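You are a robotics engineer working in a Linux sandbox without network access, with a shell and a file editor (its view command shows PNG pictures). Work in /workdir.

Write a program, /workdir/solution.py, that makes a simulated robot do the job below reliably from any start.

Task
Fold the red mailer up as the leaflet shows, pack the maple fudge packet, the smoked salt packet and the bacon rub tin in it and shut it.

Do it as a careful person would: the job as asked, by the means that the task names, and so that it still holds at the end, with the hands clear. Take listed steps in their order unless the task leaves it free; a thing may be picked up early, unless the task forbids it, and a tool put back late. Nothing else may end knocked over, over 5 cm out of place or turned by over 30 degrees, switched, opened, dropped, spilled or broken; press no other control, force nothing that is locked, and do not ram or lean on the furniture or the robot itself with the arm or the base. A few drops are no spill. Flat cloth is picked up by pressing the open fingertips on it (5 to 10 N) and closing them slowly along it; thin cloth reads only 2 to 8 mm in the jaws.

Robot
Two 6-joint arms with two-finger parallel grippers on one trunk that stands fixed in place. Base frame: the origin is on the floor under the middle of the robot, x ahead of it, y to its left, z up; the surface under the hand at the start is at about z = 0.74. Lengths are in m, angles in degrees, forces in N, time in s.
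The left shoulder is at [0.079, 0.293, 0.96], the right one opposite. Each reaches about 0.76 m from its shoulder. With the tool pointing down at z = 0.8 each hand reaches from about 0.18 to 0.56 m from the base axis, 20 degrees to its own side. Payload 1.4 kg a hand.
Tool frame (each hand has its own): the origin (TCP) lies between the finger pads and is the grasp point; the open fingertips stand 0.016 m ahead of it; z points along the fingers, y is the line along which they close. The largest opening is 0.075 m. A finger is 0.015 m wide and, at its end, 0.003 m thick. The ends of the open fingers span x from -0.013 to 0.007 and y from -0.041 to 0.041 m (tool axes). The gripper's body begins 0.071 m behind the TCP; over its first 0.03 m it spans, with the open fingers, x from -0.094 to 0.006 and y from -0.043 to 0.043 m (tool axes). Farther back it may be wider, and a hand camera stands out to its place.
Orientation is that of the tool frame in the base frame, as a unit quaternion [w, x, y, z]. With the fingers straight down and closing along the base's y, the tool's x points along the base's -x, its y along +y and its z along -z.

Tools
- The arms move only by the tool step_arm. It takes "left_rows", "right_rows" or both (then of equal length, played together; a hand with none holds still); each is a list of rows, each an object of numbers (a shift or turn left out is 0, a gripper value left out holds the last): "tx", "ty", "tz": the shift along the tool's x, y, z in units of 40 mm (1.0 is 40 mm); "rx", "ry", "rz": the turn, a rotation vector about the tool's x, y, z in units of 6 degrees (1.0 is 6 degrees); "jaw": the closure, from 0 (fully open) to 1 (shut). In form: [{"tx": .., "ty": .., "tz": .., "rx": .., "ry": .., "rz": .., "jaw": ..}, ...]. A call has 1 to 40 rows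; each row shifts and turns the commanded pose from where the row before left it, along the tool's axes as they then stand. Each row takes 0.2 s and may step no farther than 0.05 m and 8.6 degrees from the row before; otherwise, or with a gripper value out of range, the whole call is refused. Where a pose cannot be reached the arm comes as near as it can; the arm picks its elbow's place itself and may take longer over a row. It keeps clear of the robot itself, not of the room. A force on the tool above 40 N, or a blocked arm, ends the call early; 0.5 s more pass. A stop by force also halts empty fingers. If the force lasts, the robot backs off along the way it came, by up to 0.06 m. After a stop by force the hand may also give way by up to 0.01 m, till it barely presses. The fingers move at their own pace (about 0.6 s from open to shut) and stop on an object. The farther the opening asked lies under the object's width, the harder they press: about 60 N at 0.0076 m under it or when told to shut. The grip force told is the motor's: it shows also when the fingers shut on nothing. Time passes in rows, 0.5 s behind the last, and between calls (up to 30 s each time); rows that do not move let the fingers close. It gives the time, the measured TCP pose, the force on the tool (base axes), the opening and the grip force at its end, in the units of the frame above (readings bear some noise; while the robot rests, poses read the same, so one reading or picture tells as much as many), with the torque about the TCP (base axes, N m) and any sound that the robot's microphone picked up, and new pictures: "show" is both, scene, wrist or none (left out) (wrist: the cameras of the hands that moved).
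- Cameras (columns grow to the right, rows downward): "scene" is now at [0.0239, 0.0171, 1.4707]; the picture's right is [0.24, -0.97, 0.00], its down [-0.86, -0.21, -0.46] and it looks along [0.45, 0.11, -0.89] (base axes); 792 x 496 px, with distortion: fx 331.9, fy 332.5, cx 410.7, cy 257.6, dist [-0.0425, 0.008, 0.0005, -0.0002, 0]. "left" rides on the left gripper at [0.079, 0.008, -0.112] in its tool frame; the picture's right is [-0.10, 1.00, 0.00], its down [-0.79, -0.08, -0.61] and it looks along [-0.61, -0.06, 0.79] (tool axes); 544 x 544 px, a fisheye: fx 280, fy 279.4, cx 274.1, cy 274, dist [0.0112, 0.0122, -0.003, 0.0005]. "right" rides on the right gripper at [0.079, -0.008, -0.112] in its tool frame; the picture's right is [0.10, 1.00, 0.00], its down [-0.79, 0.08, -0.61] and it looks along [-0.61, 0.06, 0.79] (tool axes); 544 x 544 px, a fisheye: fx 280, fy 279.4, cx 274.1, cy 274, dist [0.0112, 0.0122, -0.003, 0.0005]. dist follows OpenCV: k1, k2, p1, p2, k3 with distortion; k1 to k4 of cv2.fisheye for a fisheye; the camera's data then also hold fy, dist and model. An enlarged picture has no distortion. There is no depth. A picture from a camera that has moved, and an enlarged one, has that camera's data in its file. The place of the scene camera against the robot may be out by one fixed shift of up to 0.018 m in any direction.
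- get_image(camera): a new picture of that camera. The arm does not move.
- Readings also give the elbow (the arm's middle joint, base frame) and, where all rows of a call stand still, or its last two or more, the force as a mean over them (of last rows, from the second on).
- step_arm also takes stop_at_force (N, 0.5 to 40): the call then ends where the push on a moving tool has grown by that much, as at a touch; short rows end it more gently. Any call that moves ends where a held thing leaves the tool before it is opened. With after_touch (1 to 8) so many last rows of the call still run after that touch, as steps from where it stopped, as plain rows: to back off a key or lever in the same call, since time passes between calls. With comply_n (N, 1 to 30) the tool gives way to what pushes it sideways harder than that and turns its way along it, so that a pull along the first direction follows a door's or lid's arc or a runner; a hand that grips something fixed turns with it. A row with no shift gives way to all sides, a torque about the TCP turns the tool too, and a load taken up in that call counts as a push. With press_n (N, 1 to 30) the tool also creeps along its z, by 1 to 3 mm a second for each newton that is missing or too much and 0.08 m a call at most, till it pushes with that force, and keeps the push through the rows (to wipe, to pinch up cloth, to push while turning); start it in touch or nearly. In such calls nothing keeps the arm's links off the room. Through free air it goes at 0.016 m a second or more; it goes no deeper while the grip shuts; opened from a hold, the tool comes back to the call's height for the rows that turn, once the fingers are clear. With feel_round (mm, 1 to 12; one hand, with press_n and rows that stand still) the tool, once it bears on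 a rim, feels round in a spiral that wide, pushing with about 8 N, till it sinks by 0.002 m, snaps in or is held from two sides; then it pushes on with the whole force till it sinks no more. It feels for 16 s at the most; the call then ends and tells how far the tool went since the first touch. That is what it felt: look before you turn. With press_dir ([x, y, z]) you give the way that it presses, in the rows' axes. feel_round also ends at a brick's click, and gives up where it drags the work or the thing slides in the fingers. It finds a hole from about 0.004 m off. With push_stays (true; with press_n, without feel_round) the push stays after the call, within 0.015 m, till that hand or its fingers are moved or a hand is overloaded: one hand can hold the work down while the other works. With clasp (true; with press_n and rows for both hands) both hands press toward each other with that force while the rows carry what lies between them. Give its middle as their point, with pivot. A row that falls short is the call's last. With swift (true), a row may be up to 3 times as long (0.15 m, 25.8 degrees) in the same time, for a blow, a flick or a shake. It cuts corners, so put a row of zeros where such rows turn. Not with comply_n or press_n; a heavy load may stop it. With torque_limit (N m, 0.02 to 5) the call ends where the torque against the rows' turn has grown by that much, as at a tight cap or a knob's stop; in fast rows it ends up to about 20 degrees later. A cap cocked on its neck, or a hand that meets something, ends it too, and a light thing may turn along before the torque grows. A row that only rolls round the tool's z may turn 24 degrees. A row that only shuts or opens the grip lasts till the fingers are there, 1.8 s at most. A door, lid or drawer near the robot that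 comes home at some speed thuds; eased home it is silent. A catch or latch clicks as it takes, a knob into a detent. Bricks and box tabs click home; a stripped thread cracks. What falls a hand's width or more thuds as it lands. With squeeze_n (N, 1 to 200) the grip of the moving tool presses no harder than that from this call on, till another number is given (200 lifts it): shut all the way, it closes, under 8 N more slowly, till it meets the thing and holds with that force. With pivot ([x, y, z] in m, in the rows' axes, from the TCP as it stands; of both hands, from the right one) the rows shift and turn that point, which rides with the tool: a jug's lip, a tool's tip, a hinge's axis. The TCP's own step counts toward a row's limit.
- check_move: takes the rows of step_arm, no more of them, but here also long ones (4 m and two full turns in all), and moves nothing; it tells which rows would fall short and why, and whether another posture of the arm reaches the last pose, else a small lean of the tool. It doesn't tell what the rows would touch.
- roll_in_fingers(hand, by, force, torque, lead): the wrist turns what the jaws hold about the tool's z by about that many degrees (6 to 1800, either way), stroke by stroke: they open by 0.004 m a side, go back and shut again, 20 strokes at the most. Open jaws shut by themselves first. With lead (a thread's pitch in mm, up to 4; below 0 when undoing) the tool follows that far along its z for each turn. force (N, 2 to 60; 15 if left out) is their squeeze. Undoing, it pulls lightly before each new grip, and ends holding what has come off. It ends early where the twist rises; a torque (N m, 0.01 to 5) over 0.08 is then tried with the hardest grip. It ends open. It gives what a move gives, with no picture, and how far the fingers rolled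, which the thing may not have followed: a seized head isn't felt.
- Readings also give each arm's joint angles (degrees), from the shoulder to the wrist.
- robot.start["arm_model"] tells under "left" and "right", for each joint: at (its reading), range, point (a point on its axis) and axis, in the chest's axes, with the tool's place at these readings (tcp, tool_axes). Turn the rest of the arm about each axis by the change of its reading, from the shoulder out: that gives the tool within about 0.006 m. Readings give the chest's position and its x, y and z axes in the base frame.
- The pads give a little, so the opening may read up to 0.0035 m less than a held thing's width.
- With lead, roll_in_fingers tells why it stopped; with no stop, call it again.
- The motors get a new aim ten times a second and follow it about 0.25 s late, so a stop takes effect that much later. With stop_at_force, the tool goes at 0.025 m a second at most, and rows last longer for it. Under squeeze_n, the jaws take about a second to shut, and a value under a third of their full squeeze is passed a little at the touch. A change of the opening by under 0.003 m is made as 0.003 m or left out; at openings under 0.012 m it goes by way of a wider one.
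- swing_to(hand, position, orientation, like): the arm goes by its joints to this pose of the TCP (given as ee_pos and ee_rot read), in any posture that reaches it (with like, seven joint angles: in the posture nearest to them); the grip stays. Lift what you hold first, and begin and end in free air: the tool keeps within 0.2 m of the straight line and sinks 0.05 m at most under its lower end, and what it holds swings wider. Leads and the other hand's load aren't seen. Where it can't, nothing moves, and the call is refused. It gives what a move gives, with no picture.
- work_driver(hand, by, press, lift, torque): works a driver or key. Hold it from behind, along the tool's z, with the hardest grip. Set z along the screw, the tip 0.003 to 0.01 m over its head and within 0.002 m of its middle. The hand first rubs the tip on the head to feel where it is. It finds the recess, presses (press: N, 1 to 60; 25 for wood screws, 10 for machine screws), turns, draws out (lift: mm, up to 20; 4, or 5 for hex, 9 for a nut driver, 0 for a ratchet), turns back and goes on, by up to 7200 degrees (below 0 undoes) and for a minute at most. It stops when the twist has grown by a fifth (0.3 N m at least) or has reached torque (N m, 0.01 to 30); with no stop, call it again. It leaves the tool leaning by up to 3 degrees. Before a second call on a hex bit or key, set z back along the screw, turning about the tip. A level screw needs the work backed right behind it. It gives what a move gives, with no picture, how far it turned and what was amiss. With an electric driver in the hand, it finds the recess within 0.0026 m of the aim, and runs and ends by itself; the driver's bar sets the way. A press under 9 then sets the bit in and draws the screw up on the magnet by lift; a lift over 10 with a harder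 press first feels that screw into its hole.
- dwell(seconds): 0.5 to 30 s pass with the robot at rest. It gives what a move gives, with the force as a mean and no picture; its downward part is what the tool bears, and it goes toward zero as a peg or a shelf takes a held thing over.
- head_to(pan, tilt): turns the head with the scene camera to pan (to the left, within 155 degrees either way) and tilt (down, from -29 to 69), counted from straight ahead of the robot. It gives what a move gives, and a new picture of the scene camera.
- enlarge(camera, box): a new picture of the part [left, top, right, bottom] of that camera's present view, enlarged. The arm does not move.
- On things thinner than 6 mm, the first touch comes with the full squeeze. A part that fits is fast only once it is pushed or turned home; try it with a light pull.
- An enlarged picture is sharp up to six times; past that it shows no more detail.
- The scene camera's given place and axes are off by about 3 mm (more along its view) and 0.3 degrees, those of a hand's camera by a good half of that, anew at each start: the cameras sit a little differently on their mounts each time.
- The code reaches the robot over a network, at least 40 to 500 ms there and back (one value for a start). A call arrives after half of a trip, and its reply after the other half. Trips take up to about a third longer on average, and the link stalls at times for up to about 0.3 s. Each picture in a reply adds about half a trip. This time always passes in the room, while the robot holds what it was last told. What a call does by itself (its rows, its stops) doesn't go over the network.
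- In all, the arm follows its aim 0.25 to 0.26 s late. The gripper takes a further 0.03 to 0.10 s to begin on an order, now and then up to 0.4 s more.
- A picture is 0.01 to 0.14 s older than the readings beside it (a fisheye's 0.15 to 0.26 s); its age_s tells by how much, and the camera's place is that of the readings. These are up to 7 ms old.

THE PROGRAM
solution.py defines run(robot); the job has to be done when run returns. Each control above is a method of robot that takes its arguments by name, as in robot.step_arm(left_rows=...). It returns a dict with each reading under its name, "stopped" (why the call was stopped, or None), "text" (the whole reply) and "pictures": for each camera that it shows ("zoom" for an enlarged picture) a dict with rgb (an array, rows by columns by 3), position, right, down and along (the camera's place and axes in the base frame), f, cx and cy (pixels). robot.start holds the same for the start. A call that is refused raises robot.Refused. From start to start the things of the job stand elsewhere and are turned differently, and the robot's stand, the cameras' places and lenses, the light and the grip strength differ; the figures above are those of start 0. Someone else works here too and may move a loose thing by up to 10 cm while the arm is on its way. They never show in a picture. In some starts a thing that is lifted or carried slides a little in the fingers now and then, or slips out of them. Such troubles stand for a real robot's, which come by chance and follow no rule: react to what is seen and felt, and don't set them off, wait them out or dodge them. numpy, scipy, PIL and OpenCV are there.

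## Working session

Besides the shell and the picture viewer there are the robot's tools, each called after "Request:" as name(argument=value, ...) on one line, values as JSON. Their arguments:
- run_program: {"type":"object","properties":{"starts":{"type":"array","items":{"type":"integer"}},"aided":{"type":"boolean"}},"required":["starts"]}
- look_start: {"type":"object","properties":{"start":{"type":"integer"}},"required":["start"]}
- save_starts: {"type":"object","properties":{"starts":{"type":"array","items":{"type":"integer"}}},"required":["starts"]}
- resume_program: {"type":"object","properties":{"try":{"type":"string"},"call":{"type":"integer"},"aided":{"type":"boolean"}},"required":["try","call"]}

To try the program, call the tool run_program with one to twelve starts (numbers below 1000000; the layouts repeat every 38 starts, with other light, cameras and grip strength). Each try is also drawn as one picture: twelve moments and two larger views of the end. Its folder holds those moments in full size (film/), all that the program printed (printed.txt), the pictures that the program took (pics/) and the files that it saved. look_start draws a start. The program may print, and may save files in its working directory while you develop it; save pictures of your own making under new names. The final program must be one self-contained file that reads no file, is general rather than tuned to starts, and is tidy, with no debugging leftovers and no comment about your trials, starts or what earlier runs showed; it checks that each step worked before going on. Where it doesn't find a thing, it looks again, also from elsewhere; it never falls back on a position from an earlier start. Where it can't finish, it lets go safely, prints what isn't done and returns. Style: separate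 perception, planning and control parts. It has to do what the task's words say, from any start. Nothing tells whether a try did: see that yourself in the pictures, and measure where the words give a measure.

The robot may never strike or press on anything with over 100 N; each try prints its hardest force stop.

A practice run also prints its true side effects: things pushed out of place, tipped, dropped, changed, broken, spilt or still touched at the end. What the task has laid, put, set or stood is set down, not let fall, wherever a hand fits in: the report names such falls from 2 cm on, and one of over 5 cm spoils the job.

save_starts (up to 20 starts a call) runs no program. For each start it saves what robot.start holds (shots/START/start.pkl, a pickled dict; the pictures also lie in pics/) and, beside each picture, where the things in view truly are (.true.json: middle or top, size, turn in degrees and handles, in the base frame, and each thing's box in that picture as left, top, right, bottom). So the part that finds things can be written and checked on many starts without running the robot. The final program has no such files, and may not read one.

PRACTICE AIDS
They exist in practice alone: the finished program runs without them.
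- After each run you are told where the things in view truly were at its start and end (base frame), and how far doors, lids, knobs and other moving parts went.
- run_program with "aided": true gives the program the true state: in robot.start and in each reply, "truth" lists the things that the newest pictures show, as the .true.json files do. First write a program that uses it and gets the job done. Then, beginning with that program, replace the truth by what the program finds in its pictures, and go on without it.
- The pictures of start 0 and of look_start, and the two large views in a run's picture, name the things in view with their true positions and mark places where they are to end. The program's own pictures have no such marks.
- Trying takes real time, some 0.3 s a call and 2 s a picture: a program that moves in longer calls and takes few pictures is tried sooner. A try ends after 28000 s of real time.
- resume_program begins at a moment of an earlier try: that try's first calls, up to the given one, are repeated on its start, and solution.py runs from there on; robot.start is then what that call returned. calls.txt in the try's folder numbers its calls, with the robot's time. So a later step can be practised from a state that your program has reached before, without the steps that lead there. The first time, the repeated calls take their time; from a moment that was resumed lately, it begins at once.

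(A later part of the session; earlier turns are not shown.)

Request:
run_program(starts=[600,638,676,583,621,659,596,634,672,598,636,674], aided=true)

```text
start 600: the program ran to its end; ended at 320 s after 145 calls; force stops 0; side effects: none; picture: runs/069_start600/film.png
truly, at the start (base frame, m): red mailer middle [0.34, 0.01, 0.741], turned -165.0 degrees; maple fudge packet middle [0.41, 0.182, 0.749], turned 19.0 degrees; red mailer inside top [0.341, 0.006, 0.743], turned -165.0 degrees; smoked salt packet middle [0.31, 0.228, 0.749], turned 86.0 degrees; bacon rub tin middle [0.281, -0.386, 0.749], turned -48.0 degrees; red mailer front wall middle [0.318, 0.095, 0.741], turned to 0.0 degrees (shut 90.0, open 0.0); red mailer right back ear middle [0.247, -0.105, 0.741], turned to 0.0 degrees (shut 90.0, open 0.0); red mailer right outer wall middle [0.215, -0.024, 0.741], turned to -0.0 degrees (shut 90.0, open 0.0); red mailer right front ear middle [0.202, 0.063, 0.741], turned to -0.0 degrees (shut 90.0, open 0.0); red mailer left front ear middle [0.434, 0.125, 0.741], turned to -0.0 degrees (shut 90.0, open 0.0); red mailer right wall top middle [0.181, -0.033, 0.741], turned to -0.0 degrees (shut 90.0, open 0.0); red mailer back wall middle [0.363, -0.075, 0.741], turned to -0.0 degrees (shut 90.0, open 0.0); red mailer right inner wall middle [0.148, -0.042, 0.741], turned to -0.0 degrees (shut 90.0, open 0.0); red mailer right lid wing middle [0.279, -0.187, 0.741], turned to 0.0 degrees (shut 90.0, open 0.0); red mailer lid middle [0.386, -0.158, 0.741], turned to -0.0 degrees (shut 90.0, open 0.0); red mailer left outer wall middle [0.466, 0.044, 0.741], turned to -0.0 degrees (shut 90.0, open 0.0)
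truly, at the end (base frame, m): red mailer middle [0.344, -0.057, 0.742], turned -167.0 degrees; maple fudge packet middle [0.454, 0.352, 0.749], turned -1.0 degrees; red mailer inside top [0.345, -0.061, 0.743], turned -167.0 degrees; smoked salt packet middle [0.363, 0.342, 0.749], turned 129.0 degrees; bacon rub tin middle [0.281, -0.386, 0.749], turned -48.0 degrees; copper coil middle [0.279, 0.519, 0.757], turned -90.0 degrees; coil rest middle [0.279, 0.519, 0.747], turned -90.0 degrees; red mailer tuck flap middle [0.4, -0.308, 0.741], turned to 0.0 degrees (shut 90.0, open 0.0); red mailer right lid wing middle [0.274, -0.252, 0.742], turned to 0.1 degrees (shut 90.0, open 0.0); red mailer lid middle [0.382, -0.227, 0.742], turned to -0.0 degrees (shut 90.0, open 0.0); coil carrier middle [0.464, 0.519, 0.752], turned -78.0 degrees; red mailer right back ear middle [0.246, -0.168, 0.742], turned to 0.3 degrees (shut 90.0, open 0.0); red mailer back wall middle [0.363, -0.143, 0.742], turned to 0.0 degrees (shut 90.0, open 0.0); red mailer left lid wing middle [0.489, -0.204, 0.742], turned to 0.2 degrees (shut 90.0, open 0.0); large drip ring middle [0.279, -0.724, 0.746], turned -90.0 degrees; red mailer right outer wall middle [0.217, -0.085, 0.742], turned to 0.2 degrees (shut 90.0, open 0.0)
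truly, parts that move: red mailer front wall turns from 90 (shut) to 0 (open) degrees: 0 at the start, -0.1 to 0.6 on the way, 0.2 at the end; red mailer right back ear turns from 90 (shut) to 0 (open) degrees: 0 at the start, 0 to 0.3 on the way, 0.3 at the end; red mailer right outer wall turns from 90 (shut) to 0 (open) degrees: -0 at the start, -0 to 0.8 on the way, 0.2 at the end; red mailer right front ear turns from 90 (shut) to 0 (open) degrees: -0 at the start, -0 to 0.2 on the way, 0.2 at the end; red mailer left front ear turns from 90 (shut) to 0 (open) degrees: -0 at the start, -0 to 0.3 on the way, 0.3 at the end; red mailer right wall top turns from 90 (shut) to 0 (open) degrees: -0 at the start, -0.3 to -0 on the way, -0.3 at the end; red mailer back wall turns from 90 (shut) to 0 (open) degrees: -0 at the start, -0 to -0 on the way, 0 at the end; red mailer right inner wall turns from 90 (shut) to 0 (open) degrees: -0 at the start, -0 to -0 on the way, -0 at the end

start 638: the program ran to its end; ended at 181 s after 87 calls; force stops 0; side effects: none; picture: runs/069_start638/film.png
truly, at the start (base frame, m): red mailer middle [0.34, 0.01, 0.741], turned -165.0 degrees; maple fudge packet middle [0.41, 0.182, 0.749], turned 19.0 degrees; red mailer inside top [0.341, 0.006, 0.743], turned -165.0 degrees; smoked salt packet middle [0.31, 0.228, 0.749], turned 86.0 degrees; bacon rub tin middle [0.281, -0.386, 0.749], turned -48.0 degrees; red mailer back wall middle [0.363, -0.075, 0.741], turned to -0.0 degrees (shut 90.0, open 0.0); red mailer right back ear middle [0.247, -0.105, 0.741], turned to 0.0 degrees (shut 90.0, open 0.0); red mailer right lid wing middle [0.279, -0.187, 0.741], turned to 0.0 degrees (shut 90.0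, open 0.0); red mailer lid middle [0.386, -0.158, 0.741], turned to -0.0 degrees (shut 90.0, open 0.0); red mailer right outer wall middle [0.215, -0.024, 0.741], turned to -0.0 degrees (shut 90.0, open 0.0); red mailer front wall middle [0.318, 0.095, 0.741], turned to 0.0 degrees (shut 90.0, open 0.0); red mailer right wall top middle [0.181, -0.033, 0.741], turned to -0.0 degrees (shut 90.0, open 0.0); red mailer tuck flap middle [0.407, -0.238, 0.741], turned to -0.0 degrees (shut 90.0, open 0.0); red mailer right inner wall middle [0.148, -0.042, 0.741], turned to -0.0 degrees (shut 90.0, open 0.0); red mailer left lid wing middle [0.492, -0.13, 0.741], turned to 0.0 degrees (shut 90.0, open 0.0); red mailer left back ear middle [0.479, -0.042, 0.741], turned to 0.0 degrees (shut 90.0, open 0.0)
truly, at the end (base frame, m): red mailer middle [0.341, -0.028, 0.742], turned -172.0 degrees; maple fudge packet middle [0.419, 0.353, 0.749], turned -6.0 degrees; red mailer inside top [0.342, -0.032, 0.743], turned -172.0 degrees; smoked salt packet middle [0.535, 0.342, 0.749], turned 129.0 degrees; bacon rub tin middle [0.281, -0.386, 0.749], turned -48.0 degrees; copper coil middle [0.279, 0.519, 0.757], turned -90.0 degrees; coil rest middle [0.279, 0.519, 0.747], turned -90.0 degrees; red mailer tuck flap middle [0.375, -0.283, 0.742], turned to 0.0 degrees (shut 90.0, open 0.0); red mailer right lid wing middle [0.255, -0.216, 0.742], turned to 0.1 degrees (shut 90.0, open 0.0); coil carrier middle [0.464, 0.519, 0.752], turned -78.0 degrees; red mailer lid middle [0.364, -0.201, 0.742], turned to 0.2 degrees (shut 90.0, open 0.0); red mailer right back ear middle [0.234, -0.13, 0.742], turned to 0.4 degrees (shut 90.0, open 0.0); red mailer left lid wing middle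 [0.474, -0.187, 0.742], turned to 0.1 degrees (shut 90.0, open 0.0); red mailer back wall middle [0.353, -0.116, 0.742], turned to -0.4 degrees (shut 90.0, open 0.0); large drip ring middle [0.279, -0.724, 0.746], turned -90.0 degrees; red mailer front wall middle [0.331, 0.047, 0.766], turned to 51.6 degrees (shut 90.0, open 0.0)
truly, parts that move: red mailer back wall turns from 90 (shut) to 0 (open) degrees: -0 at the start, -0.5 to 0.1 on the way, -0.4 at the end; red mailer right back ear turns from 90 (shut) to 0 (open) degrees: 0 at the start, 0 to 0.4 on the way, 0.4 at the end; red mailer right lid wing turns from 90 (shut) to 0 (open) degrees: 0 at the start, 0 to 0.1 on the way, 0.1 at the end; red mailer lid turns from 90 (shut) to 0 (open) degrees: -0 at the start, -0 to 0.2 on the way, 0.2 at the end; red mailer right outer wall turns from 90 (shut) to 0 (open) degrees: -0 at the start, -0 to 0.5 on the way, 0.1 at the end; red mailer front wall turns from 90 (shut) to 0 (open) degrees: 0 at the start, -0.1 to 116 on the way, 51.6 at the end; red mailer right wall top turns from 90 (shut) to 0 (open) degrees: -0 at the start, -0.7 to -0 on the way, -0.7 at the end; red mailer tuck flap turns from 90 (shut) to 0 (open) degrees: -0 at the start, -0 to -0 on the way, 0 at the end

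start 676: the program ran to its end; ended at 333 s after 145 calls; force stops 0; side effects: none; picture: runs/069_start676/film.png
truly, at the start (base frame, m): red mailer middle [0.34, 0.01, 0.741], turned -165.0 degrees; maple fudge packet middle [0.41, 0.182, 0.749], turned 19.0 degrees; red mailer inside top [0.341, 0.006, 0.743], turned -165.0 degrees; smoked salt packet middle [0.31, 0.228, 0.749], turned 86.0 degrees; bacon rub tin middle [0.281, -0.386, 0.749], turned -48.0 degrees; red mailer lid middle [0.386, -0.159, 0.741], turned to -0.0 degrees (shut 90.0, open 0.0); red mailer right lid wing middle [0.279, -0.188, 0.741], turned to 0.0 degrees (shut 90.0, open 0.0); red mailer tuck flap middle [0.407, -0.238, 0.741], turned to -0.0 degrees (shut 90.0, open 0.0); red mailer back wall middle [0.363, -0.075, 0.741], turned to -0.0 degrees (shut 90.0, open 0.0); red mailer front wall middle [0.318, 0.095, 0.741], turned to 0.0 degrees (shut 90.0, open 0.0); red mailer right back ear middle [0.247, -0.105, 0.741], turned to 0.0 degrees (shut 90.0, open 0.0); red mailer left lid wing middle [0.492, -0.13, 0.741], turned to 0.0 degrees (shut 90.0, open 0.0); red mailer left front ear middle [0.434, 0.125, 0.741], turned to -0.0 degrees (shut 90.0, open 0.0); red mailer right front ear middle [0.202, 0.062, 0.741], turned to -0.0 degrees (shut 90.0, open 0.0); red mailer left back ear middle [0.479, -0.043, 0.741], turned to 0.0 degrees (shut 90.0, open 0.0); red mailer right outer wall middle [0.215, -0.024, 0.741], turned to -0.0 degrees (shut 90.0, open 0.0)
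truly, at the end (base frame, m): red mailer middle [0.343, -0.041, 0.742], turned -168.0 degrees; maple fudge packet middle [0.415, 0.349, 0.749], turned -2.0 degrees; red mailer inside top [0.344, -0.045, 0.743], turned -168.0 degrees; smoked salt packet middle [0.533, 0.345, 0.749], turned 130.0 degrees; bacon rub tin middle [0.281, -0.386, 0.749], turned -48.0 degrees; copper coil middle [0.279, 0.519, 0.757], turned -90.0 degrees; coil rest middle [0.279, 0.519, 0.747], turned -90.0 degrees; red mailer tuck flap middle [0.398, -0.292, 0.741], turned to 0.0 degrees (shut 90.0, open 0.0); red mailer right lid wing middle [0.273, -0.236, 0.742], turned to 0.0 degrees (shut 90.0, open 0.0); coil carrier middle [0.464, 0.519, 0.752], turned -78.0 degrees; red mailer lid middle [0.381, -0.212, 0.742], turned to -0.1 degrees (shut 90.0, open 0.0); red mailer right back ear middle [0.245, -0.152, 0.742], turned to 0.1 degrees (shut 90.0, open 0.0); red mailer back wall middle [0.362, -0.127, 0.742], turned to 0.0 degrees (shut 90.0, open 0.0); red mailer left lid wing middle [0.488, -0.188, 0.742], turned to 0.2 degrees (shut 90.0, open 0.0); large drip ring middle [0.279, -0.724, 0.746], turned -90.0 degrees; red mailer right outer wall middle [0.216, -0.069, 0.742], turned to 0.2 degrees (shut 90.0, open 0.0)
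truly, parts that move: red mailer lid turns from 90 (shut) to 0 (open) degrees: -0 at the start, -0.1 to -0 on the way, -0.1 at the end; red mailer right lid wing turns from 90 (shut) to 0 (open) degrees: 0 at the start, 0 to 0 on the way, 0 at the end; red mailer tuck flap turns from 90 (shut) to 0 (open) degrees: -0 at the start, -0 to -0 on the way, 0 at the end; red mailer back wall turns from 90 (shut) to 0 (open) degrees: -0 at the start, -0 to -0 on the way, 0 at the end; red mailer front wall turns from 90 (shut) to 0 (open) degrees: 0 at the start, -0.1 to 0.5 on the way, 0.1 at the end; red mailer right back ear turns from 90 (shut) to 0 (open) degrees: 0 at the start, 0 to 0.1 on the way, 0.1 at the end; red mailer left lid wing turns from 90 (shut) to 0 (open) degrees: 0 at the start, 0 to 0.2 on the way, 0.2 at the end; red mailer left front ear turns from 90 (shut) to 0 (open) degrees: -0 at the start, -0 to 0.3 on the way, 0.3 at the end

start 583: the program ran to its end; ended at 255 s after 121 calls; force stops 0; side effects: none; picture: runs/069_start583/film.png
truly, at the start (base frame, m): red mailer middle [0.443, 0.012, 0.741], turned -8.0 degrees; maple fudge packet middle [0.216, 0.249, 0.749], turned -173.0 degrees; red mailer inside top [0.444, 0.016, 0.743], turned -8.0 degrees; smoked salt packet middle [0.234, 0.37, 0.749], turned -137.0 degrees; bacon rub tin middle [0.471, -0.278, 0.749], turned 58.0 degrees; red mailer left front ear middle [0.312, -0.057, 0.741], turned to -0.0 degrees (shut 90.0, open 0.0); red mailer left lid wing middle [0.359, 0.201, 0.741], turned to 0.0 degrees (shut 90.0, open 0.0); red mailer left back ear middle [0.337, 0.115, 0.741], turned to 0.0 degrees (shut 90.0, open 0.0); red mailer front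 wall middle [0.431, -0.075, 0.741], turned to 0.0 degrees (shut 90.0, open 0.0); red mailer left outer wall middle [0.315, 0.03, 0.741], turned to -0.0 degrees (shut 90.0, open 0.0); red mailer left wall top middle [0.28, 0.035, 0.741], turned to 0.0 degrees (shut 90.0, open 0.0); red mailer left inner wall middle [0.246, 0.04, 0.741], turned to 0.0 degrees (shut 90.0, open 0.0); red mailer lid middle [0.468, 0.185, 0.741], turned to -0.0 degrees (shut 90.0, open 0.0); red mailer tuck flap middle [0.48, 0.267, 0.741], turned to -0.0 degrees (shut 90.0, open 0.0); red mailer back wall middle [0.456, 0.1, 0.741], turned to -0.0 degrees (shut 90.0, open 0.0); red mailer right front ear middle [0.55, -0.09, 0.741], turned to -0.0 degrees (shut 90.0, open 0.0)
truly, at the end (base frame, m): red mailer middle [0.446, 0.04, 0.742], turned -12.0 degrees; maple fudge packet middle [0.216, 0.249, 0.749], turned -173.0 degrees; red mailer inside top [0.447, 0.044, 0.743], turned -12.0 degrees; smoked salt packet middle [0.234, 0.37, 0.749], turned -137.0 degrees; bacon rub tin middle [0.423, -0.341, 0.749], turned 143.0 degrees; red mailer left lid wing middle [0.373, 0.233, 0.742], turned to 0.1 degrees (shut 90.0, open 0.0); copper coil middle [0.279, 0.619, 0.757], turned -90.0 degrees; coil rest middle [0.279, 0.619, 0.747], turned -90.0 degrees; large drip ring middle [0.279, -0.624, 0.746], turned -90.0 degrees; red mailer tuck flap middle [0.498, 0.292, 0.741], turned to 0.0 degrees (shut 90.0, open 0.0); red mailer left back ear middle [0.346, 0.149, 0.742], turned to 0.2 degrees (shut 90.0, open 0.0); pan support middle [0.459, -0.631, 0.767], turned -90.0 degrees; red mailer lid middle [0.481, 0.211, 0.741], turned to 0.0 degrees (shut 90.0, open 0.0); coil carrier middle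 [0.464, 0.619, 0.752], turned -78.0 degrees; red mailer left inner wall middle [0.251, 0.08, 0.742], turned to -0.0 degrees (shut 90.0, open 0.0); red mailer back wall middle [0.463, 0.126, 0.742], turned to -0.0 degrees (shut 90.0, open 0.0)
truly, parts that move: red mailer left front ear turns from 90 (shut) to 0 (open) degrees: -0 at the start, -0 to 0.2 on the way, 0.2 at the end; red mailer left lid wing turns from 90 (shut) to 0 (open) degrees: 0 at the start, 0 to 0.1 on the way, 0.1 at the end; red mailer left back ear turns from 90 (shut) to 0 (open) degrees: 0 at the start, 0 to 0.2 on the way, 0.2 at the end; red mailer front wall turns from 90 (shut) to 0 (open) degrees: 0 at the start, -0.3 to 1.2 on the way, 0.1 at the end; red mailer left outer wall turns from 90 (shut) to 0 (open) degrees: -0 at the start, -0 to 0.4 on the way, 0.1 at the end; red mailer left wall top turns from 90 (shut) to 0 (open) degrees: 0 at the start, -0.1 to 0 on the way, -0.1 at the end; red mailer left inner wall turns from 90 (shut) to 0 (open) degrees: 0 at the start, 0 to 0 on the way, -0 at the end; red mailer lid turns from 90 (shut) to 0 (open) degrees: -0 at the start, -0 to -0 on the way, 0 at the end

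start 621: the program ran to its end; ended at 265 s after 122 calls; force stops 0; side effects: none; picture: runs/069_start621/film.png
truly, at the start (base frame, m): red mailer middle [0.443, 0.012, 0.741], turned -8.0 degrees; maple fudge packet middle [0.216, 0.249, 0.749], turned -173.0 degrees; red mailer inside top [0.444, 0.016, 0.743], turned -8.0 degrees; smoked salt packet middle [0.234, 0.37, 0.749], turned -137.0 degrees; bacon rub tin middle [0.471, -0.278, 0.749], turned 58.0 degrees; red mailer left lid wing middle [0.359, 0.201, 0.741], turned to 0.0 degrees (shut 90.0, open 0.0); red mailer lid middle [0.468, 0.185, 0.741], turned to -0.0 degrees (shut 90.0, open 0.0); red mailer tuck flap middle [0.48, 0.267, 0.741], turned to -0.0 degrees (shut 90.0, open 0.0); red mailer left back ear middle [0.337, 0.115, 0.741], turned to 0.0 degrees (shut 90.0, open 0.0); pan support middle [0.459, -0.631, 0.767], turned -90.0 degrees; red mailer back wall middle [0.456, 0.1, 0.741], turned to -0.0 degrees (shut 90.0, open 0.0); large drip ring middle [0.279, -0.624, 0.746], turned -90.0 degrees; red mailer left outer wall middle [0.315, 0.03, 0.741], turned to -0.0 degrees (shut 90.0, open 0.0); red mailer right lid wing middle [0.577, 0.17, 0.741], turned to 0.0 degrees (shut 90.0, open 0.0); red mailer left wall top middle [0.28, 0.035, 0.741], turned to 0.0 degrees (shut 90.0, open 0.0); red mailer left inner wall middle [0.246, 0.04, 0.741], turned to 0.0 degrees (shut 90.0, open 0.0)
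truly, at the end (base frame, m): red mailer middle [0.447, 0.073, 0.742], turned -15.0 degrees; maple fudge packet middle [0.216, 0.249, 0.749], turned -173.0 degrees; red mailer inside top [0.448, 0.077, 0.743], turned -15.0 degrees; smoked salt packet middle [0.234, 0.37, 0.749], turned -137.0 degrees; bacon rub tin middle [0.42, -0.353, 0.749], turned 148.0 degrees; red mailer left lid wing middle [0.385, 0.27, 0.742], turned to 0.1 degrees (shut 90.0, open 0.0); copper coil middle [0.279, 0.619, 0.757], turned -90.0 degrees; coil rest middle [0.279, 0.619, 0.747], turned -90.0 degrees; large drip ring middle [0.279, -0.624, 0.746], turned -90.0 degrees; red mailer left back ear middle [0.353, 0.187, 0.742], turned to 0.5 degrees (shut 90.0, open 0.0); red mailer tuck flap middle [0.513, 0.321, 0.742], turned to 0.0 degrees (shut 90.0, open 0.0); red mailer lid middle [0.492, 0.241, 0.741], turned to 0.0 degrees (shut 90.0, open 0.0); pan support middle [0.459, -0.631, 0.767], turned -90.0 degrees; coil carrier middle [0.464, 0.619, 0.752], turned -78.0 degrees; red mailer left inner wall middle [0.254, 0.124, 0.742], turned to -0.2 degrees (shut 90.0, open 0.0); red mailer left wall top middle [0.287, 0.115, 0.742], turned to -0.2 degrees (shut 90.0, open 0.0)
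truly, parts that move: red mailer left lid wing turns from 90 (shut) to 0 (open) degrees: 0 at the start, 0 to 0.1 on the way, 0.1 at the end; red mailer lid turns from 90 (shut) to 0 (open) degrees: -0 at the start, -0.1 to 0.1 on the way, 0 at the end; red mailer tuck flap turns from 90 (shut) to 0 (open) degrees: -0 at the start, -0 to -0 on the way, 0 at the end; red mailer left back ear turns from 90 (shut) to 0 (open) degrees: 0 at the start, 0 to 0.5 on the way, 0.5 at the end; red mailer back wall turns from 90 (shut) to 0 (open) degrees: -0 at the start, -0.5 to -0 on the way, -0 at the end; red mailer left outer wall turns from 90 (shut) to 0 (open) degrees: -0 at the start, -0 to 0.8 on the way, 0.2 at the end; red mailer right lid wing turns from 90 (shut) to 0 (open) degrees: 0 at the start, 0 to 0 on the way, 0 at the end; red mailer left wall top turns from 90 (shut) to 0 (open) degrees: 0 at the start, -0.2 to 0 on the way, -0.2 at the end

start 659: the program ran to its end; ended at 165 s after 72 calls; force stops 0; side effects: none; picture: runs/069_start659/film.png
truly, at the start (base frame, m): red mailer middle [0.443, 0.012, 0.741], turned -8.0 degrees; maple fudge packet middle [0.216, 0.249, 0.749], turned -173.0 degrees; red mailer inside top [0.444, 0.016, 0.743], turned -8.0 degrees; smoked salt packet middle [0.234, 0.37, 0.749], turned -137.0 degrees; bacon rub tin middle [0.471, -0.278, 0.749], turned 58.0 degrees; red mailer left front ear middle [0.312, -0.057, 0.741], turned to -0.0 degrees (shut 90.0, open 0.0); red mailer left wall top middle [0.28, 0.036, 0.741], turned to 0.0 degrees (shut 90.0, open 0.0); red mailer left inner wall middle [0.246, 0.04, 0.741], turned to 0.0 degrees (shut 90.0, open 0.0); red mailer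 left outer wall middle [0.315, 0.031, 0.741], turned to -0.0 degrees (shut 90.0, open 0.0); red mailer left back ear middle [0.337, 0.115, 0.741], turned to 0.0 degrees (shut 90.0, open 0.0); red mailer front wall middle [0.431, -0.074, 0.741], turned to 0.0 degrees (shut 90.0, open 0.0); red mailer left lid wing middle [0.359, 0.201, 0.741], turned to 0.0 degrees (shut 90.0, open 0.0); red mailer lid middle [0.468, 0.185, 0.741], turned to -0.0 degrees (shut 90.0, open 0.0); red mailer back wall middle [0.456, 0.1, 0.741], turned to -0.0 degrees (shut 90.0, open 0.0); red mailer tuck flap middle [0.48, 0.267, 0.741], turned to -0.0 degrees (shut 90.0, open 0.0); red mailer right front ear middle [0.55, -0.09, 0.741], turned to -0.0 degrees (shut 90.0, open 0.0)
truly, at the end (base frame, m): red mailer middle [0.446, 0.046, 0.742], turned -7.0 degrees; maple fudge packet middle [0.216, 0.249, 0.749], turned -173.0 degrees; red mailer inside top [0.447, 0.05, 0.743], turned -7.0 degrees; smoked salt packet middle [0.234, 0.37, 0.749], turned -137.0 degrees; bacon rub tin middle [0.425, -0.354, 0.749], turned 148.0 degrees; red mailer left lid wing middle [0.359, 0.233, 0.742], turned to 0.2 degrees (shut 90.0, open 0.0); copper coil middle [0.279, 0.619, 0.757], turned -90.0 degrees; red mailer tuck flap middle [0.479, 0.301, 0.742], turned to 0.0 degrees (shut 90.0, open 0.0); coil rest middle [0.279, 0.619, 0.747], turned -90.0 degrees; large drip ring middle [0.279, -0.624, 0.746], turned -90.0 degrees; red mailer lid middle [0.469, 0.219, 0.742], turned to -0.2 degrees (shut 90.0, open 0.0); red mailer left back ear middle [0.338, 0.147, 0.742], turned to 0.4 degrees (shut 90.0, open 0.0); pan support middle [0.459, -0.631, 0.767], turned -90.0 degrees; coil carrier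 middle [0.464, 0.619, 0.752], turned -78.0 degrees; red mailer back wall middle [0.458, 0.133, 0.742], turned to -0.3 degrees (shut 90.0, open 0.0); red mailer left inner wall middle [0.249, 0.071, 0.743], turned to -0.1 degrees (shut 90.0, open 0.0)
truly, parts that move: red mailer left front ear turns from 90 (shut) to 0 (open) degrees: -0 at the start, -0 to -0 on the way, 0 at the end; red mailer left wall top turns from 90 (shut) to 0 (open) degrees: 0 at the start, -0.1 to 0 on the way, -0.1 at the end; red mailer left inner wall turns from 90 (shut) to 0 (open) degrees: 0 at the start, -0.1 to 0 on the way, -0.1 at the end; red mailer left outer wall turns from 90 (shut) to 0 (open) degrees: -0 at the start, -0 to 0.8 on the way, 0.6 at the end; red mailer left back ear turns from 90 (shut) to 0 (open) degrees: 0 at the start, 0 to 0.5 on the way, 0.4 at the end; red mailer front wall turns from 90 (shut) to 0 (open) degrees: 0 at the start, 0 to 120.2 on the way, 53.8 at the end; red mailer left lid wing turns from 90 (shut) to 0 (open) degrees: 0 at the start, 0 to 0.3 on the way, 0.2 at the end; red mailer lid turns from 90 (shut) to 0 (open) degrees: -0 at the start, -0.2 to -0 on the way, -0.2 at the end

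start 596: the program ran to its end; ended at 226 s after 115 calls; force stops 1, the hardest at 40 N; side effects: none; picture: runs/069_start596/film.png
truly, at the start (base frame, m): red mailer middle [0.317, -0.031, 0.741], turned -106.0 degrees; maple fudge packet middle [0.515, 0.182, 0.749], turned 62.0 degrees; red mailer inside top [0.321, -0.033, 0.743], turned -106.0 degrees; smoked salt packet middle [0.341, 0.303, 0.749], turned 11.0 degrees; bacon rub tin middle [0.546, -0.244, 0.749], turned 82.0 degrees; red mailer right outer wall middle [0.28, -0.156, 0.741], turned to -0.0 degrees (shut 90.0, open 0.0); red mailer left inner wall middle [0.373, 0.159, 0.741], turned to 0.0 degrees (shut 90.0, open 0.0); red mailer left wall top middle [0.364, 0.127, 0.741], turned to 0.0 degrees (shut 90.0, open 0.0); red mailer right wall top middle [0.27, -0.19, 0.741], turned to 0.0 degrees (shut 90.0, open 0.0); red mailer right back ear middle [0.366, -0.171, 0.741], turned to 0.0 degrees (shut 90.0, open 0.0); red mailer right front ear middle [0.2, -0.122, 0.741], turned to -0.0 degrees (shut 90.0, open 0.0); red mailer left outer wall middle [0.354, 0.093, 0.741], turned to -0.0 degrees (shut 90.0, open 0.0); red mailer right inner wall middle [0.26, -0.222, 0.741], turned to 0.0 degrees (shut 90.0, open 0.0); red mailer back wall middle [0.401, -0.057, 0.741], turned to -0.0 degrees (shut 90.0, open 0.0); red mailer left front ear middle [0.268, 0.108, 0.741], turned to -0.0 degrees (shut 90.0, open 0.0); red mailer front wall middle [0.233, -0.007, 0.741], turned to 0.0 degrees (shut 90.0, open 0.0)
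truly, at the end (base frame, m): red mailer middle [0.358, -0.037, 0.742], turned -106.0 degrees; maple fudge packet middle [0.423, 0.352, 0.749], turned 178.0 degrees; red mailer inside top [0.362, -0.038, 0.743], turned -106.0 degrees; smoked salt packet middle [0.522, 0.363, 0.749], turned -3.0 degrees; bacon rub tin middle [0.417, -0.345, 0.749], turned 172.0 degrees; copper coil middle [0.279, 0.569, 0.757], turned -90.0 degrees; coil rest middle [0.279, 0.569, 0.747], turned -90.0 degrees; red mailer right inner wall middle [0.304, -0.229, 0.742], turned to -0.0 degrees (shut 90.0, open 0.0); red mailer right wall top middle [0.313, -0.196, 0.742], turned to -0.0 degrees (shut 90.0, open 0.0); coil carrier middle [0.464, 0.569, 0.752], turned -78.0 degrees; red mailer right outer wall middle [0.323, -0.162, 0.742], turned to 0.0 degrees (shut 90.0, open 0.0); red mailer right front ear middle [0.253, -0.132, 0.765], turned to 0.0 degrees (shut 90.0, open 0.0); large drip ring middle [0.279, -0.674, 0.746], turned -90.0 degrees; red mailer left inner wall middle [0.412, 0.155, 0.742], turned to -0.1 degrees (shut 90.0, open 0.0); red mailer right back ear middle [0.409, -0.176, 0.742], turned to 0.2 degrees (shut 90.0, open 0.0); red mailer left front ear middle [0.318, 0.099, 0.765], turned to 0.0 degrees (shut 90.0, open 0.0)
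truly, parts that move: red mailer right outer wall turns from 90 (shut) to 0 (open) degrees: -0 at the start, -0.1 to 0.2 on the way, 0 at the end; red mailer left inner wall turns from 90 (shut) to 0 (open) degrees: 0 at the start, -0.1 to 0 on the way, -0.1 at the end; red mailer left wall top turns from 90 (shut) to 0 (open) degrees: 0 at the start, -0.1 to 0 on the way, -0.1 at the end; red mailer right wall top turns from 90 (shut) to 0 (open) degrees: 0 at the start, -0.1 to 0 on the way, -0 at the end; red mailer right back ear turns from 90 (shut) to 0 (open) degrees: 0 at the start, 0 to 0.2 on the way, 0.2 at the end; red mailer right front ear turns from 90 (shut) to 0 (open) degrees: -0 at the start, -0 to -0 on the way, 0 at the end; red mailer left outer wall turns from 90 (shut) to 0 (open) degrees: -0 at the start, -0 to 0.7 on the way, 0.1 at the end; red mailer right inner wall turns from 90 (shut) to 0 (open) degrees: 0 at the start, 0 to 0 on the way, -0 at the end

start 634: the program ran to its end; ended at 182 s after 91 calls; force stops 1, the hardest at 40 N; side effects: none; picture: runs/069_start634/film.png
truly, at the start (base frame, m): red mailer middle [0.317, -0.031, 0.741], turned -106.0 degrees; maple fudge packet middle [0.515, 0.182, 0.749], turned 62.0 degrees; red mailer inside top [0.321, -0.033, 0.743], turned -106.0 degrees; smoked salt packet middle [0.341, 0.303, 0.749], turned 11.0 degrees; bacon rub tin middle [0.546, -0.244, 0.749], turned 82.0 degrees; copper coil middle [0.279, 0.569, 0.757], turned -90.0 degrees; red mailer right outer wall middle [0.28, -0.156, 0.741], turned to -0.0 degrees (shut 90.0, open 0.0); coil rest middle [0.279, 0.569, 0.747], turned -90.0 degrees; red mailer right wall top middle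 [0.27, -0.19, 0.741], turned to 0.0 degrees (shut 90.0, open 0.0); red mailer right back ear middle [0.366, -0.171, 0.741], turned to 0.0 degrees (shut 90.0, open 0.0); red mailer right front ear middle [0.2, -0.122, 0.741], turned to -0.0 degrees (shut 90.0, open 0.0); red mailer back wall middle [0.401, -0.057, 0.741], turned to -0.0 degrees (shut 90.0, open 0.0); red mailer right inner wall middle [0.26, -0.222, 0.741], turned to 0.0 degrees (shut 90.0, open 0.0); red mailer front wall middle [0.233, -0.007, 0.741], turned to 0.0 degrees (shut 90.0, open 0.0); red mailer right lid wing middle [0.453, -0.187, 0.741], turned to 0.0 degrees (shut 90.0, open 0.0); red mailer lid middle [0.484, -0.081, 0.741], turned to -0.0 degrees (shut 90.0, open 0.0)
truly, at the end (base frame, m): red mailer middle [0.343, -0.038, 0.742], turned -107.0 degrees; maple fudge packet middle [0.435, 0.351, 0.749], turned 178.0 degrees; red mailer inside top [0.347, -0.039, 0.743], turned -107.0 degrees; smoked salt packet middle [0.344, 0.373, 0.749], turned -51.0 degrees; bacon rub tin middle [0.425, -0.345, 0.749], turned 173.0 degrees; copper coil middle [0.279, 0.569, 0.757], turned -90.0 degrees; coil rest middle [0.279, 0.569, 0.747], turned -90.0 degrees; red mailer right inner wall middle [0.285, -0.228, 0.742], turned to -0.1 degrees (shut 90.0, open 0.0); red mailer right wall top middle [0.295, -0.196, 0.742], turned to -0.1 degrees (shut 90.0, open 0.0); coil carrier middle [0.464, 0.569, 0.752], turned -78.0 degrees; red mailer right outer wall middle [0.305, -0.162, 0.742], turned to 0.1 degrees (shut 90.0, open 0.0); large drip ring middle [0.279, -0.674, 0.746], turned -90.0 degrees; red mailer right back ear middle [0.391, -0.178, 0.742], turned to 0.2 degrees (shut 90.0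, open 0.0); red mailer right front ear middle [0.236, -0.131, 0.765], turned to 0.0 degrees (shut 90.0, open 0.0); red mailer left inner wall middle [0.401, 0.153, 0.742], turned to -0.1 degrees (shut 90.0, open 0.0); red mailer left front ear middle [0.306, 0.099, 0.765], turned to 0.0 degrees (shut 90.0, open 0.0)
truly, parts that move: red mailer right outer wall turns from 90 (shut) to 0 (open) degrees: -0 at the start, -0 to 0.3 on the way, 0.1 at the end; red mailer right wall top turns from 90 (shut) to 0 (open) degrees: 0 at the start, -0.1 to 0 on the way, -0.1 at the end; red mailer right back ear turns from 90 (shut) to 0 (open) degrees: 0 at the start, 0 to 0.2 on the way, 0.2 at the end; red mailer right front ear turns from 90 (shut) to 0 (open) degrees: -0 at the start, -0 to -0 on the way, 0 at the end; red mailer back wall turns from 90 (shut) to 0 (open) degrees: -0 at the start, -0.3 to -0 on the way, -0.2 at the end; red mailer right inner wall turns from 90 (shut) to 0 (open) degrees: 0 at the start, -0.1 to 0 on the way, -0.1 at the end; red mailer front wall turns from 90 (shut) to 0 (open) degrees: 0 at the start, 0 to 115.9 on the way, 52.1 at the end; red mailer right lid wing turns from 90 (shut) to 0 (open) degrees: 0 at the start, 0 to 0 on the way, 0 at the end

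start 672: the program ran to its end; ended at 188 s after 94 calls; force stops 2, the hardest at 40 N; side effects: none; picture: runs/069_start672/film.png
truly, at the start (base frame, m): red mailer middle [0.317, -0.031, 0.741], turned -106.0 degrees; maple fudge packet middle [0.515, 0.182, 0.749], turned 62.0 degrees; red mailer inside top [0.321, -0.032, 0.743], turned -106.0 degrees; smoked salt packet middle [0.341, 0.303, 0.749], turned 11.0 degrees; bacon rub tin middle [0.546, -0.243, 0.749], turned 82.0 degrees; red mailer left front ear middle [0.268, 0.108, 0.741], turned to -0.0 degrees (shut 90.0, open 0.0); red mailer left wall top middle [0.364, 0.127, 0.741], turned to 0.0 degrees (shut 90.0, open 0.0); red mailer left inner wall middle [0.373, 0.16, 0.741], turned to 0.0 degrees (shut 90.0, open 0.0); red mailer left outer wall middle [0.354, 0.093, 0.741], turned to -0.0 degrees (shut 90.0, open 0.0); red mailer right front ear middle [0.2, -0.122, 0.741], turned to -0.0 degrees (shut 90.0, open 0.0); red mailer front wall middle [0.233, -0.006, 0.741], turned to 0.0 degrees (shut 90.0, open 0.0); red mailer right outer wall middle [0.28, -0.156, 0.741], turned to -0.0 degrees (shut 90.0, open 0.0); red mailer right wall top middle [0.27, -0.189, 0.741], turned to 0.0 degrees (shut 90.0, open 0.0); red mailer left back ear middle [0.434, 0.059, 0.741], turned to 0.0 degrees (shut 90.0, open 0.0); red mailer right inner wall middle [0.26, -0.222, 0.741], turned to 0.0 degrees (shut 90.0, open 0.0); red mailer right back ear middle [0.366, -0.171, 0.741], turned to 0.0 degrees (shut 90.0, open 0.0)
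truly, at the end (base frame, m): red mailer middle [0.349, -0.04, 0.742], turned -105.0 degrees; maple fudge packet middle [0.437, 0.351, 0.749], turned 178.0 degrees; red mailer inside top [0.353, -0.041, 0.743], turned -105.0 degrees; smoked salt packet middle [0.342, 0.352, 0.749], turned -93.0 degrees; bacon rub tin middle [0.424, -0.356, 0.749], turned 171.0 degrees; copper coil middle [0.279, 0.569, 0.757], turned -90.0 degrees; coil rest middle [0.279, 0.569, 0.747], turned -90.0 degrees; red mailer right inner wall middle [0.296, -0.232, 0.742], turned to -0.0 degrees (shut 90.0, open 0.0); red mailer right wall top middle [0.305, -0.199, 0.742], turned to -0.1 degrees (shut 90.0, open 0.0); coil carrier middle [0.464, 0.569, 0.752], turned -78.0 degrees; red mailer right outer wall middle [0.315, -0.166, 0.742], turned to 0.0 degrees (shut 90.0, open 0.0); red mailer right front ear middle [0.244, -0.136, 0.765], turned to 0.0 degrees (shut 90.0, open 0.0); red mailer right back ear middle [0.401, -0.179, 0.742], turned to 0.2 degrees (shut 90.0, open 0.0); large drip ring middle [0.279, -0.674, 0.746], turned -90.0 degrees; red mailer left inner wall middle [0.402, 0.152, 0.742], turned to -0.1 degrees (shut 90.0, open 0.0); red mailer left front ear middle [0.308, 0.095, 0.765], turned to 0.0 degrees (shut 90.0, open 0.0)
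truly, parts that move: red mailer left front ear turns from 90 (shut) to 0 (open) degrees: -0 at the start, -0 to -0 on the way, 0 at the end; red mailer left wall top turns from 90 (shut) to 0 (open) degrees: 0 at the start, -0.1 to 0 on the way, -0.1 at the end; red mailer left inner wall turns from 90 (shut) to 0 (open) degrees: 0 at the start, -0.1 to 0 on the way, -0.1 at the end; red mailer left outer wall turns from 90 (shut) to 0 (open) degrees: -0 at the start, -0 to 0.8 on the way, 0.5 at the end; red mailer right front ear turns from 90 (shut) to 0 (open) degrees: -0 at the start, -0 to -0 on the way, 0 at the end; red mailer front wall turns from 90 (shut) to 0 (open) degrees: 0 at the start, 0 to 115.3 on the way, 51.1 at the end; red mailer right outer wall turns from 90 (shut) to 0 (open) degrees: -0 at the start, -0 to 0.3 on the way, 0 at the end; red mailer right wall top turns from 90 (shut) to 0 (open) degrees: 0 at the start, -0.2 to 0 on the way, -0.1 at the end

start 598: the program ran to its end; ended at 179 s after 84 calls; force stops 1, the hardest at 40 N; side effects: none; picture: runs/069_start598/film.png
truly, at the start (base frame, m): red mailer middle [0.381, 0.172, 0.741], turned -102.0 degrees; maple fudge packet middle [0.425, 0.437, 0.749], turned 9.0 degrees; red mailer inside top [0.385, 0.171, 0.743], turned -102.0 degrees; smoked salt packet middle [0.227, 0.345, 0.749], turned 52.0 degrees; bacon rub tin middle [0.32, -0.311, 0.749], turned 60.0 degrees; red mailer left front ear middle [0.321, 0.307, 0.741], turned to -0.0 degrees (shut 90.0, open 0.0); red mailer right front ear middle [0.271, 0.072, 0.741], turned to -0.0 degrees (shut 90.0, open 0.0); red mailer right wall top middle [0.347, 0.011, 0.741], turned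 to 0.0 degrees (shut 90.0, open 0.0); red mailer left outer wall middle [0.407, 0.299, 0.741], turned to -0.0 degrees (shut 90.0, open 0.0); red mailer right inner wall middle [0.34, -0.023, 0.741], turned to 0.0 degrees (shut 90.0, open 0.0); red mailer left wall top middle [0.415, 0.333, 0.741], turned to 0.0 degrees (shut 90.0, open 0.0); red mailer right outer wall middle [0.354, 0.045, 0.741], turned to -0.0 degrees (shut 90.0, open 0.0); red mailer left inner wall middle [0.422, 0.367, 0.741], turned to 0.0 degrees (shut 90.0, open 0.0); red mailer front wall middle [0.295, 0.19, 0.741], turned to 0.0 degrees (shut 90.0, open 0.0); red mailer left back ear middle [0.49, 0.272, 0.741], turned to 0.0 degrees (shut 90.0, open 0.0); red mailer right back ear middle [0.441, 0.037, 0.741], turned to 0.0 degrees (shut 90.0, open 0.0)
truly, at the end (base frame, m): red mailer middle [0.424, 0.16, 0.742], turned -100.0 degrees; maple fudge packet middle [0.444, 0.45, 0.749], turned 3.0 degrees; red mailer inside top [0.428, 0.159, 0.743], turned -100.0 degrees; smoked salt packet middle [0.227, 0.345, 0.749], turned 52.0 degrees; bacon rub tin middle [0.429, -0.356, 0.749], turned 176.0 degrees; red mailer left front ear middle [0.37, 0.291, 0.765], turned to -0.0 degrees (shut 90.0, open 0.0); large drip ring middle [0.279, -0.524, 0.746], turned -90.0 degrees; red mailer left inner wall middle [0.457, 0.356, 0.742], turned to 0.0 degrees (shut 90.0, open 0.0); red mailer left wall top middle [0.452, 0.322, 0.742], turned to 0.0 degrees (shut 90.0, open 0.0); pan support middle [0.459, -0.531, 0.767], turned -90.0 degrees; red mailer left outer wall middle [0.446, 0.288, 0.742], turned to 0.0 degrees (shut 90.0, open 0.0); red mailer front wall middle [0.35, 0.172, 0.766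], turned to 52.3 degrees (shut 90.0, open 0.0); red mailer left back ear middle [0.53, 0.264, 0.742], turned to 0.1 degrees (shut 90.0, open 0.0); chrome bezel middle [0.319, -0.674, 0.744], turned -90.0 degrees; large flame cap middle [0.404, -0.671, 0.747], turned -90.0 degrees; copper coil middle [0.279, 0.719, 0.757], turned -90.0 degrees
truly, parts that move: red mailer left front ear turns from 90 (shut) to 0 (open) degrees: -0 at the start, -0 to -0 on the way, -0 at the end; red mailer right front ear turns from 90 (shut) to 0 (open) degrees: -0 at the start, -0 to 0.1 on the way, 0.1 at the end; red mailer right wall top turns from 90 (shut) to 0 (open) degrees: 0 at the start, -0.2 to 0 on the way, -0.1 at the end; red mailer left outer wall turns from 90 (shut) to 0 (open) degrees: -0 at the start, -0 to 0.3 on the way, 0 at the end; red mailer right inner wall turns from 90 (shut) to 0 (open) degrees: 0 at the start, -0.1 to 0 on the way, -0.1 at the end; red mailer left wall top turns from 90 (shut) to 0 (open) degrees: 0 at the start, 0 to 0 on the way, 0 at the end; red mailer right outer wall turns from 90 (shut) to 0 (open) degrees: -0 at the start, -0 to 0.6 on the way, 0.4 at the end; red mailer left inner wall turns from 90 (shut) to 0 (open) degrees: 0 at the start, 0 to 0 on the way, 0 at the end

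start 636: the program ran to its end; ended at 211 s after 103 calls; force stops 1, the hardest at 40 N; side effects: none; picture: runs/069_start636/film.png
truly, at the start (base frame, m): red mailer middle [0.381, 0.172, 0.741], turned -102.0 degrees; maple fudge packet middle [0.425, 0.437, 0.749], turned 9.0 degrees; red mailer inside top [0.385, 0.171, 0.743], turned -102.0 degrees; smoked salt packet middle [0.227, 0.345, 0.749], turned 52.0 degrees; bacon rub tin middle [0.32, -0.311, 0.749], turned 60.0 degrees; red mailer left front ear middle [0.321, 0.307, 0.741], turned to -0.0 degrees (shut 90.0, open 0.0); red mailer right front ear middle [0.271, 0.072, 0.741], turned to -0.0 degrees (shut 90.0, open 0.0); red mailer left outer wall middle [0.407, 0.299, 0.741], turned to -0.0 degrees (shut 90.0, open 0.0); red mailer left wall top middle [0.415, 0.333, 0.741], turned to 0.0 degrees (shut 90.0, open 0.0); red mailer right wall top middle [0.347, 0.011, 0.741], turned to 0.0 degrees (shut 90.0, open 0.0); red mailer right outer wall middle [0.354, 0.045, 0.741], turned to -0.0 degrees (shut 90.0, open 0.0); red mailer right inner wall middle [0.34, -0.023, 0.741], turned to 0.0 degrees (shut 90.0, open 0.0); red mailer left inner wall middle [0.422, 0.367, 0.741], turned to 0.0 degrees (shut 90.0, open 0.0); red mailer front wall middle [0.295, 0.19, 0.741], turned to 0.0 degrees (shut 90.0, open 0.0); red mailer left back ear middle [0.49, 0.272, 0.741], turned to 0.0 degrees (shut 90.0, open 0.0); red mailer right back ear middle [0.441, 0.037, 0.741], turned to 0.0 degrees (shut 90.0, open 0.0)
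truly, at the end (base frame, m): red mailer middle [0.422, 0.162, 0.742], turned -101.0 degrees; maple fudge packet middle [0.454, 0.45, 0.749], turned 3.0 degrees; red mailer inside top [0.426, 0.162, 0.743], turned -101.0 degrees; smoked salt packet middle [0.227, 0.345, 0.749], turned 52.0 degrees; bacon rub tin middle [0.429, -0.359, 0.749], turned 151.0 degrees; red mailer left front ear middle [0.371, 0.294, 0.766], turned to -0.0 degrees (shut 90.0, open 0.0); large drip ring middle [0.279, -0.524, 0.746], turned -90.0 degrees; red mailer left inner wall middle [0.459, 0.358, 0.742], turned to 0.0 degrees (shut 90.0, open 0.0); red mailer left wall top middle [0.453, 0.324, 0.742], turned to 0.0 degrees (shut 90.0, open 0.0); red mailer left outer wall middle [0.446, 0.29, 0.742], turned to 0.0 degrees (shut 90.0, open 0.0); pan support middle [0.459, -0.531, 0.767], turned -90.0 degrees; red mailer front wall middle [0.348, 0.176, 0.767], turned to 53.3 degrees (shut 90.0, open 0.0); red mailer left back ear middle [0.529, 0.264, 0.742], turned to 0.3 degrees (shut 90.0, open 0.0); chrome bezel middle [0.319, -0.674, 0.744], turned -90.0 degrees; large flame cap middle [0.404, -0.671, 0.747], turned -90.0 degrees; copper coil middle [0.279, 0.719, 0.757], turned -90.0 degrees
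truly, parts that move: red mailer left front ear turns from 90 (shut) to 0 (open) degrees: -0 at the start, -0 to -0 on the way, -0 at the end; red mailer right front ear turns from 90 (shut) to 0 (open) degrees: -0 at the start, -0 to -0 on the way, 0 at the end; red mailer left outer wall turns from 90 (shut) to 0 (open) degrees: -0 at the start, -0 to 0.3 on the way, 0 at the end; red mailer left wall top turns from 90 (shut) to 0 (open) degrees: 0 at the start, 0 to 0 on the way, 0 at the end; red mailer right wall top turns from 90 (shut) to 0 (open) degrees: 0 at the start, -0.1 to 0 on the way, -0 at the end; red mailer right outer wall turns from 90 (shut) to 0 (open) degrees: -0 at the start, -0 to 0.8 on the way, 0 at the end; red mailer right inner wall turns from 90 (shut) to 0 (open) degrees: 0 at the start, -0.1 to 0 on the way, -0 at the end; red mailer left inner wall turns from 90 (shut) to 0 (open) degrees: 0 at the start, 0 to 0 on the way, 0 at the end

start 674: the program ran to its end; ended at 178 s after 77 calls; force stops 1, the hardest at 40 N; side effects: none; picture: runs/069_start674/film.png
truly, at the start (base frame, m): red mailer middle [0.381, 0.172, 0.741], turned -102.0 degrees; maple fudge packet middle [0.426, 0.437, 0.749], turned 9.0 degrees; red mailer inside top [0.385, 0.171, 0.743], turned -102.0 degrees; smoked salt packet middle [0.227, 0.345, 0.749], turned 52.0 degrees; bacon rub tin middle [0.32, -0.311, 0.749], turned 60.0 degrees; red mailer right front ear middle [0.271, 0.072, 0.741], turned to -0.0 degrees (shut 90.0, open 0.0); red mailer right wall top middle [0.347, 0.01, 0.741], turned to 0.0 degrees (shut 90.0, open 0.0); red mailer right inner wall middle [0.34, -0.023, 0.741], turned to 0.0 degrees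 (shut 90.0, open 0.0); red mailer right outer wall middle [0.354, 0.045, 0.741], turned to -0.0 degrees (shut 90.0, open 0.0); red mailer front wall middle [0.295, 0.19, 0.741], turned to 0.0 degrees (shut 90.0, open 0.0); red mailer right back ear middle [0.441, 0.037, 0.741], turned to 0.0 degrees (shut 90.0, open 0.0); red mailer left front ear middle [0.321, 0.307, 0.741], turned to -0.0 degrees (shut 90.0, open 0.0); red mailer left outer wall middle [0.408, 0.299, 0.741], turned to -0.0 degrees (shut 90.0, open 0.0); red mailer left wall top middle [0.415, 0.333, 0.741], turned to 0.0 degrees (shut 90.0, open 0.0); red mailer left inner wall middle [0.422, 0.367, 0.741], turned to 0.0 degrees (shut 90.0, open 0.0); red mailer back wall middle [0.467, 0.154, 0.741], turned to -0.0 degrees (shut 90.0, open 0.0)
truly, at the end (base frame, m): red mailer middle [0.426, 0.155, 0.742], turned -102.0 degrees; maple fudge packet middle [0.419, 0.463, 0.749], turned 3.0 degrees; red mailer inside top [0.43, 0.154, 0.743], turned -102.0 degrees; smoked salt packet middle [0.227, 0.345, 0.749], turned 52.0 degrees; bacon rub tin middle [0.429, -0.342, 0.749], turned 175.0 degrees; red mailer left front ear middle [0.374, 0.288, 0.763], turned to 0.0 degrees (shut 90.0, open 0.0); large drip ring middle [0.279, -0.524, 0.746], turned -90.0 degrees; red mailer left inner wall middle [0.466, 0.35, 0.742], turned to -0.0 degrees (shut 90.0, open 0.0); pan support middle [0.459, -0.531, 0.767], turned -90.0 degrees; red mailer left wall top middle [0.459, 0.317, 0.742], turned to -0.0 degrees (shut 90.0, open 0.0); red mailer left outer wall middle [0.452, 0.283, 0.742], turned to 0.0 degrees (shut 90.0, open 0.0); red mailer front wall middle [0.349, 0.171, 0.764], turned to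 45.5 degrees (shut 90.0, open 0.0); chrome bezel middle [0.319, -0.674, 0.744], turned -90.0 degrees; red mailer left back ear middle [0.535, 0.255, 0.742], turned to 0.1 degrees (shut 90.0, open 0.0); large flame cap middle [0.404, -0.671, 0.747], turned -90.0 degrees; copper coil middle [0.279, 0.719, 0.757], turned -90.0 degrees
truly, parts that move: red mailer right front ear turns from 90 (shut) to 0 (open) degrees: -0 at the start, -0 to -0 on the way, 0 at the end; red mailer right wall top turns from 90 (shut) to 0 (open) degrees: 0 at the start, -0.1 to 0 on the way, -0.1 at the end; red mailer right inner wall turns from 90 (shut) to 0 (open) degrees: 0 at the start, -0.1 to 0 on the way, -0.1 at the end; red mailer right outer wall turns from 90 (shut) to 0 (open) degrees: -0 at the start, -0 to 0.6 on the way, 0.1 at the end; red mailer front wall turns from 90 (shut) to 0 (open) degrees: 0 at the start, 0 to 117.4 on the way, 45.5 at the end; red mailer right back ear turns from 90 (shut) to 0 (open) degrees: 0 at the start, 0 to 0.3 on the way, 0.3 at the end; red mailer left front ear turns from 90 (shut) to 0 (open) degrees: -0 at the start, -0 to -0 on the way, 0 at the end; red mailer left outer wall turns from 90 (shut) to 0 (open) degrees: -0 at the start, -0 to 0.2 on the way, 0 at the end
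```

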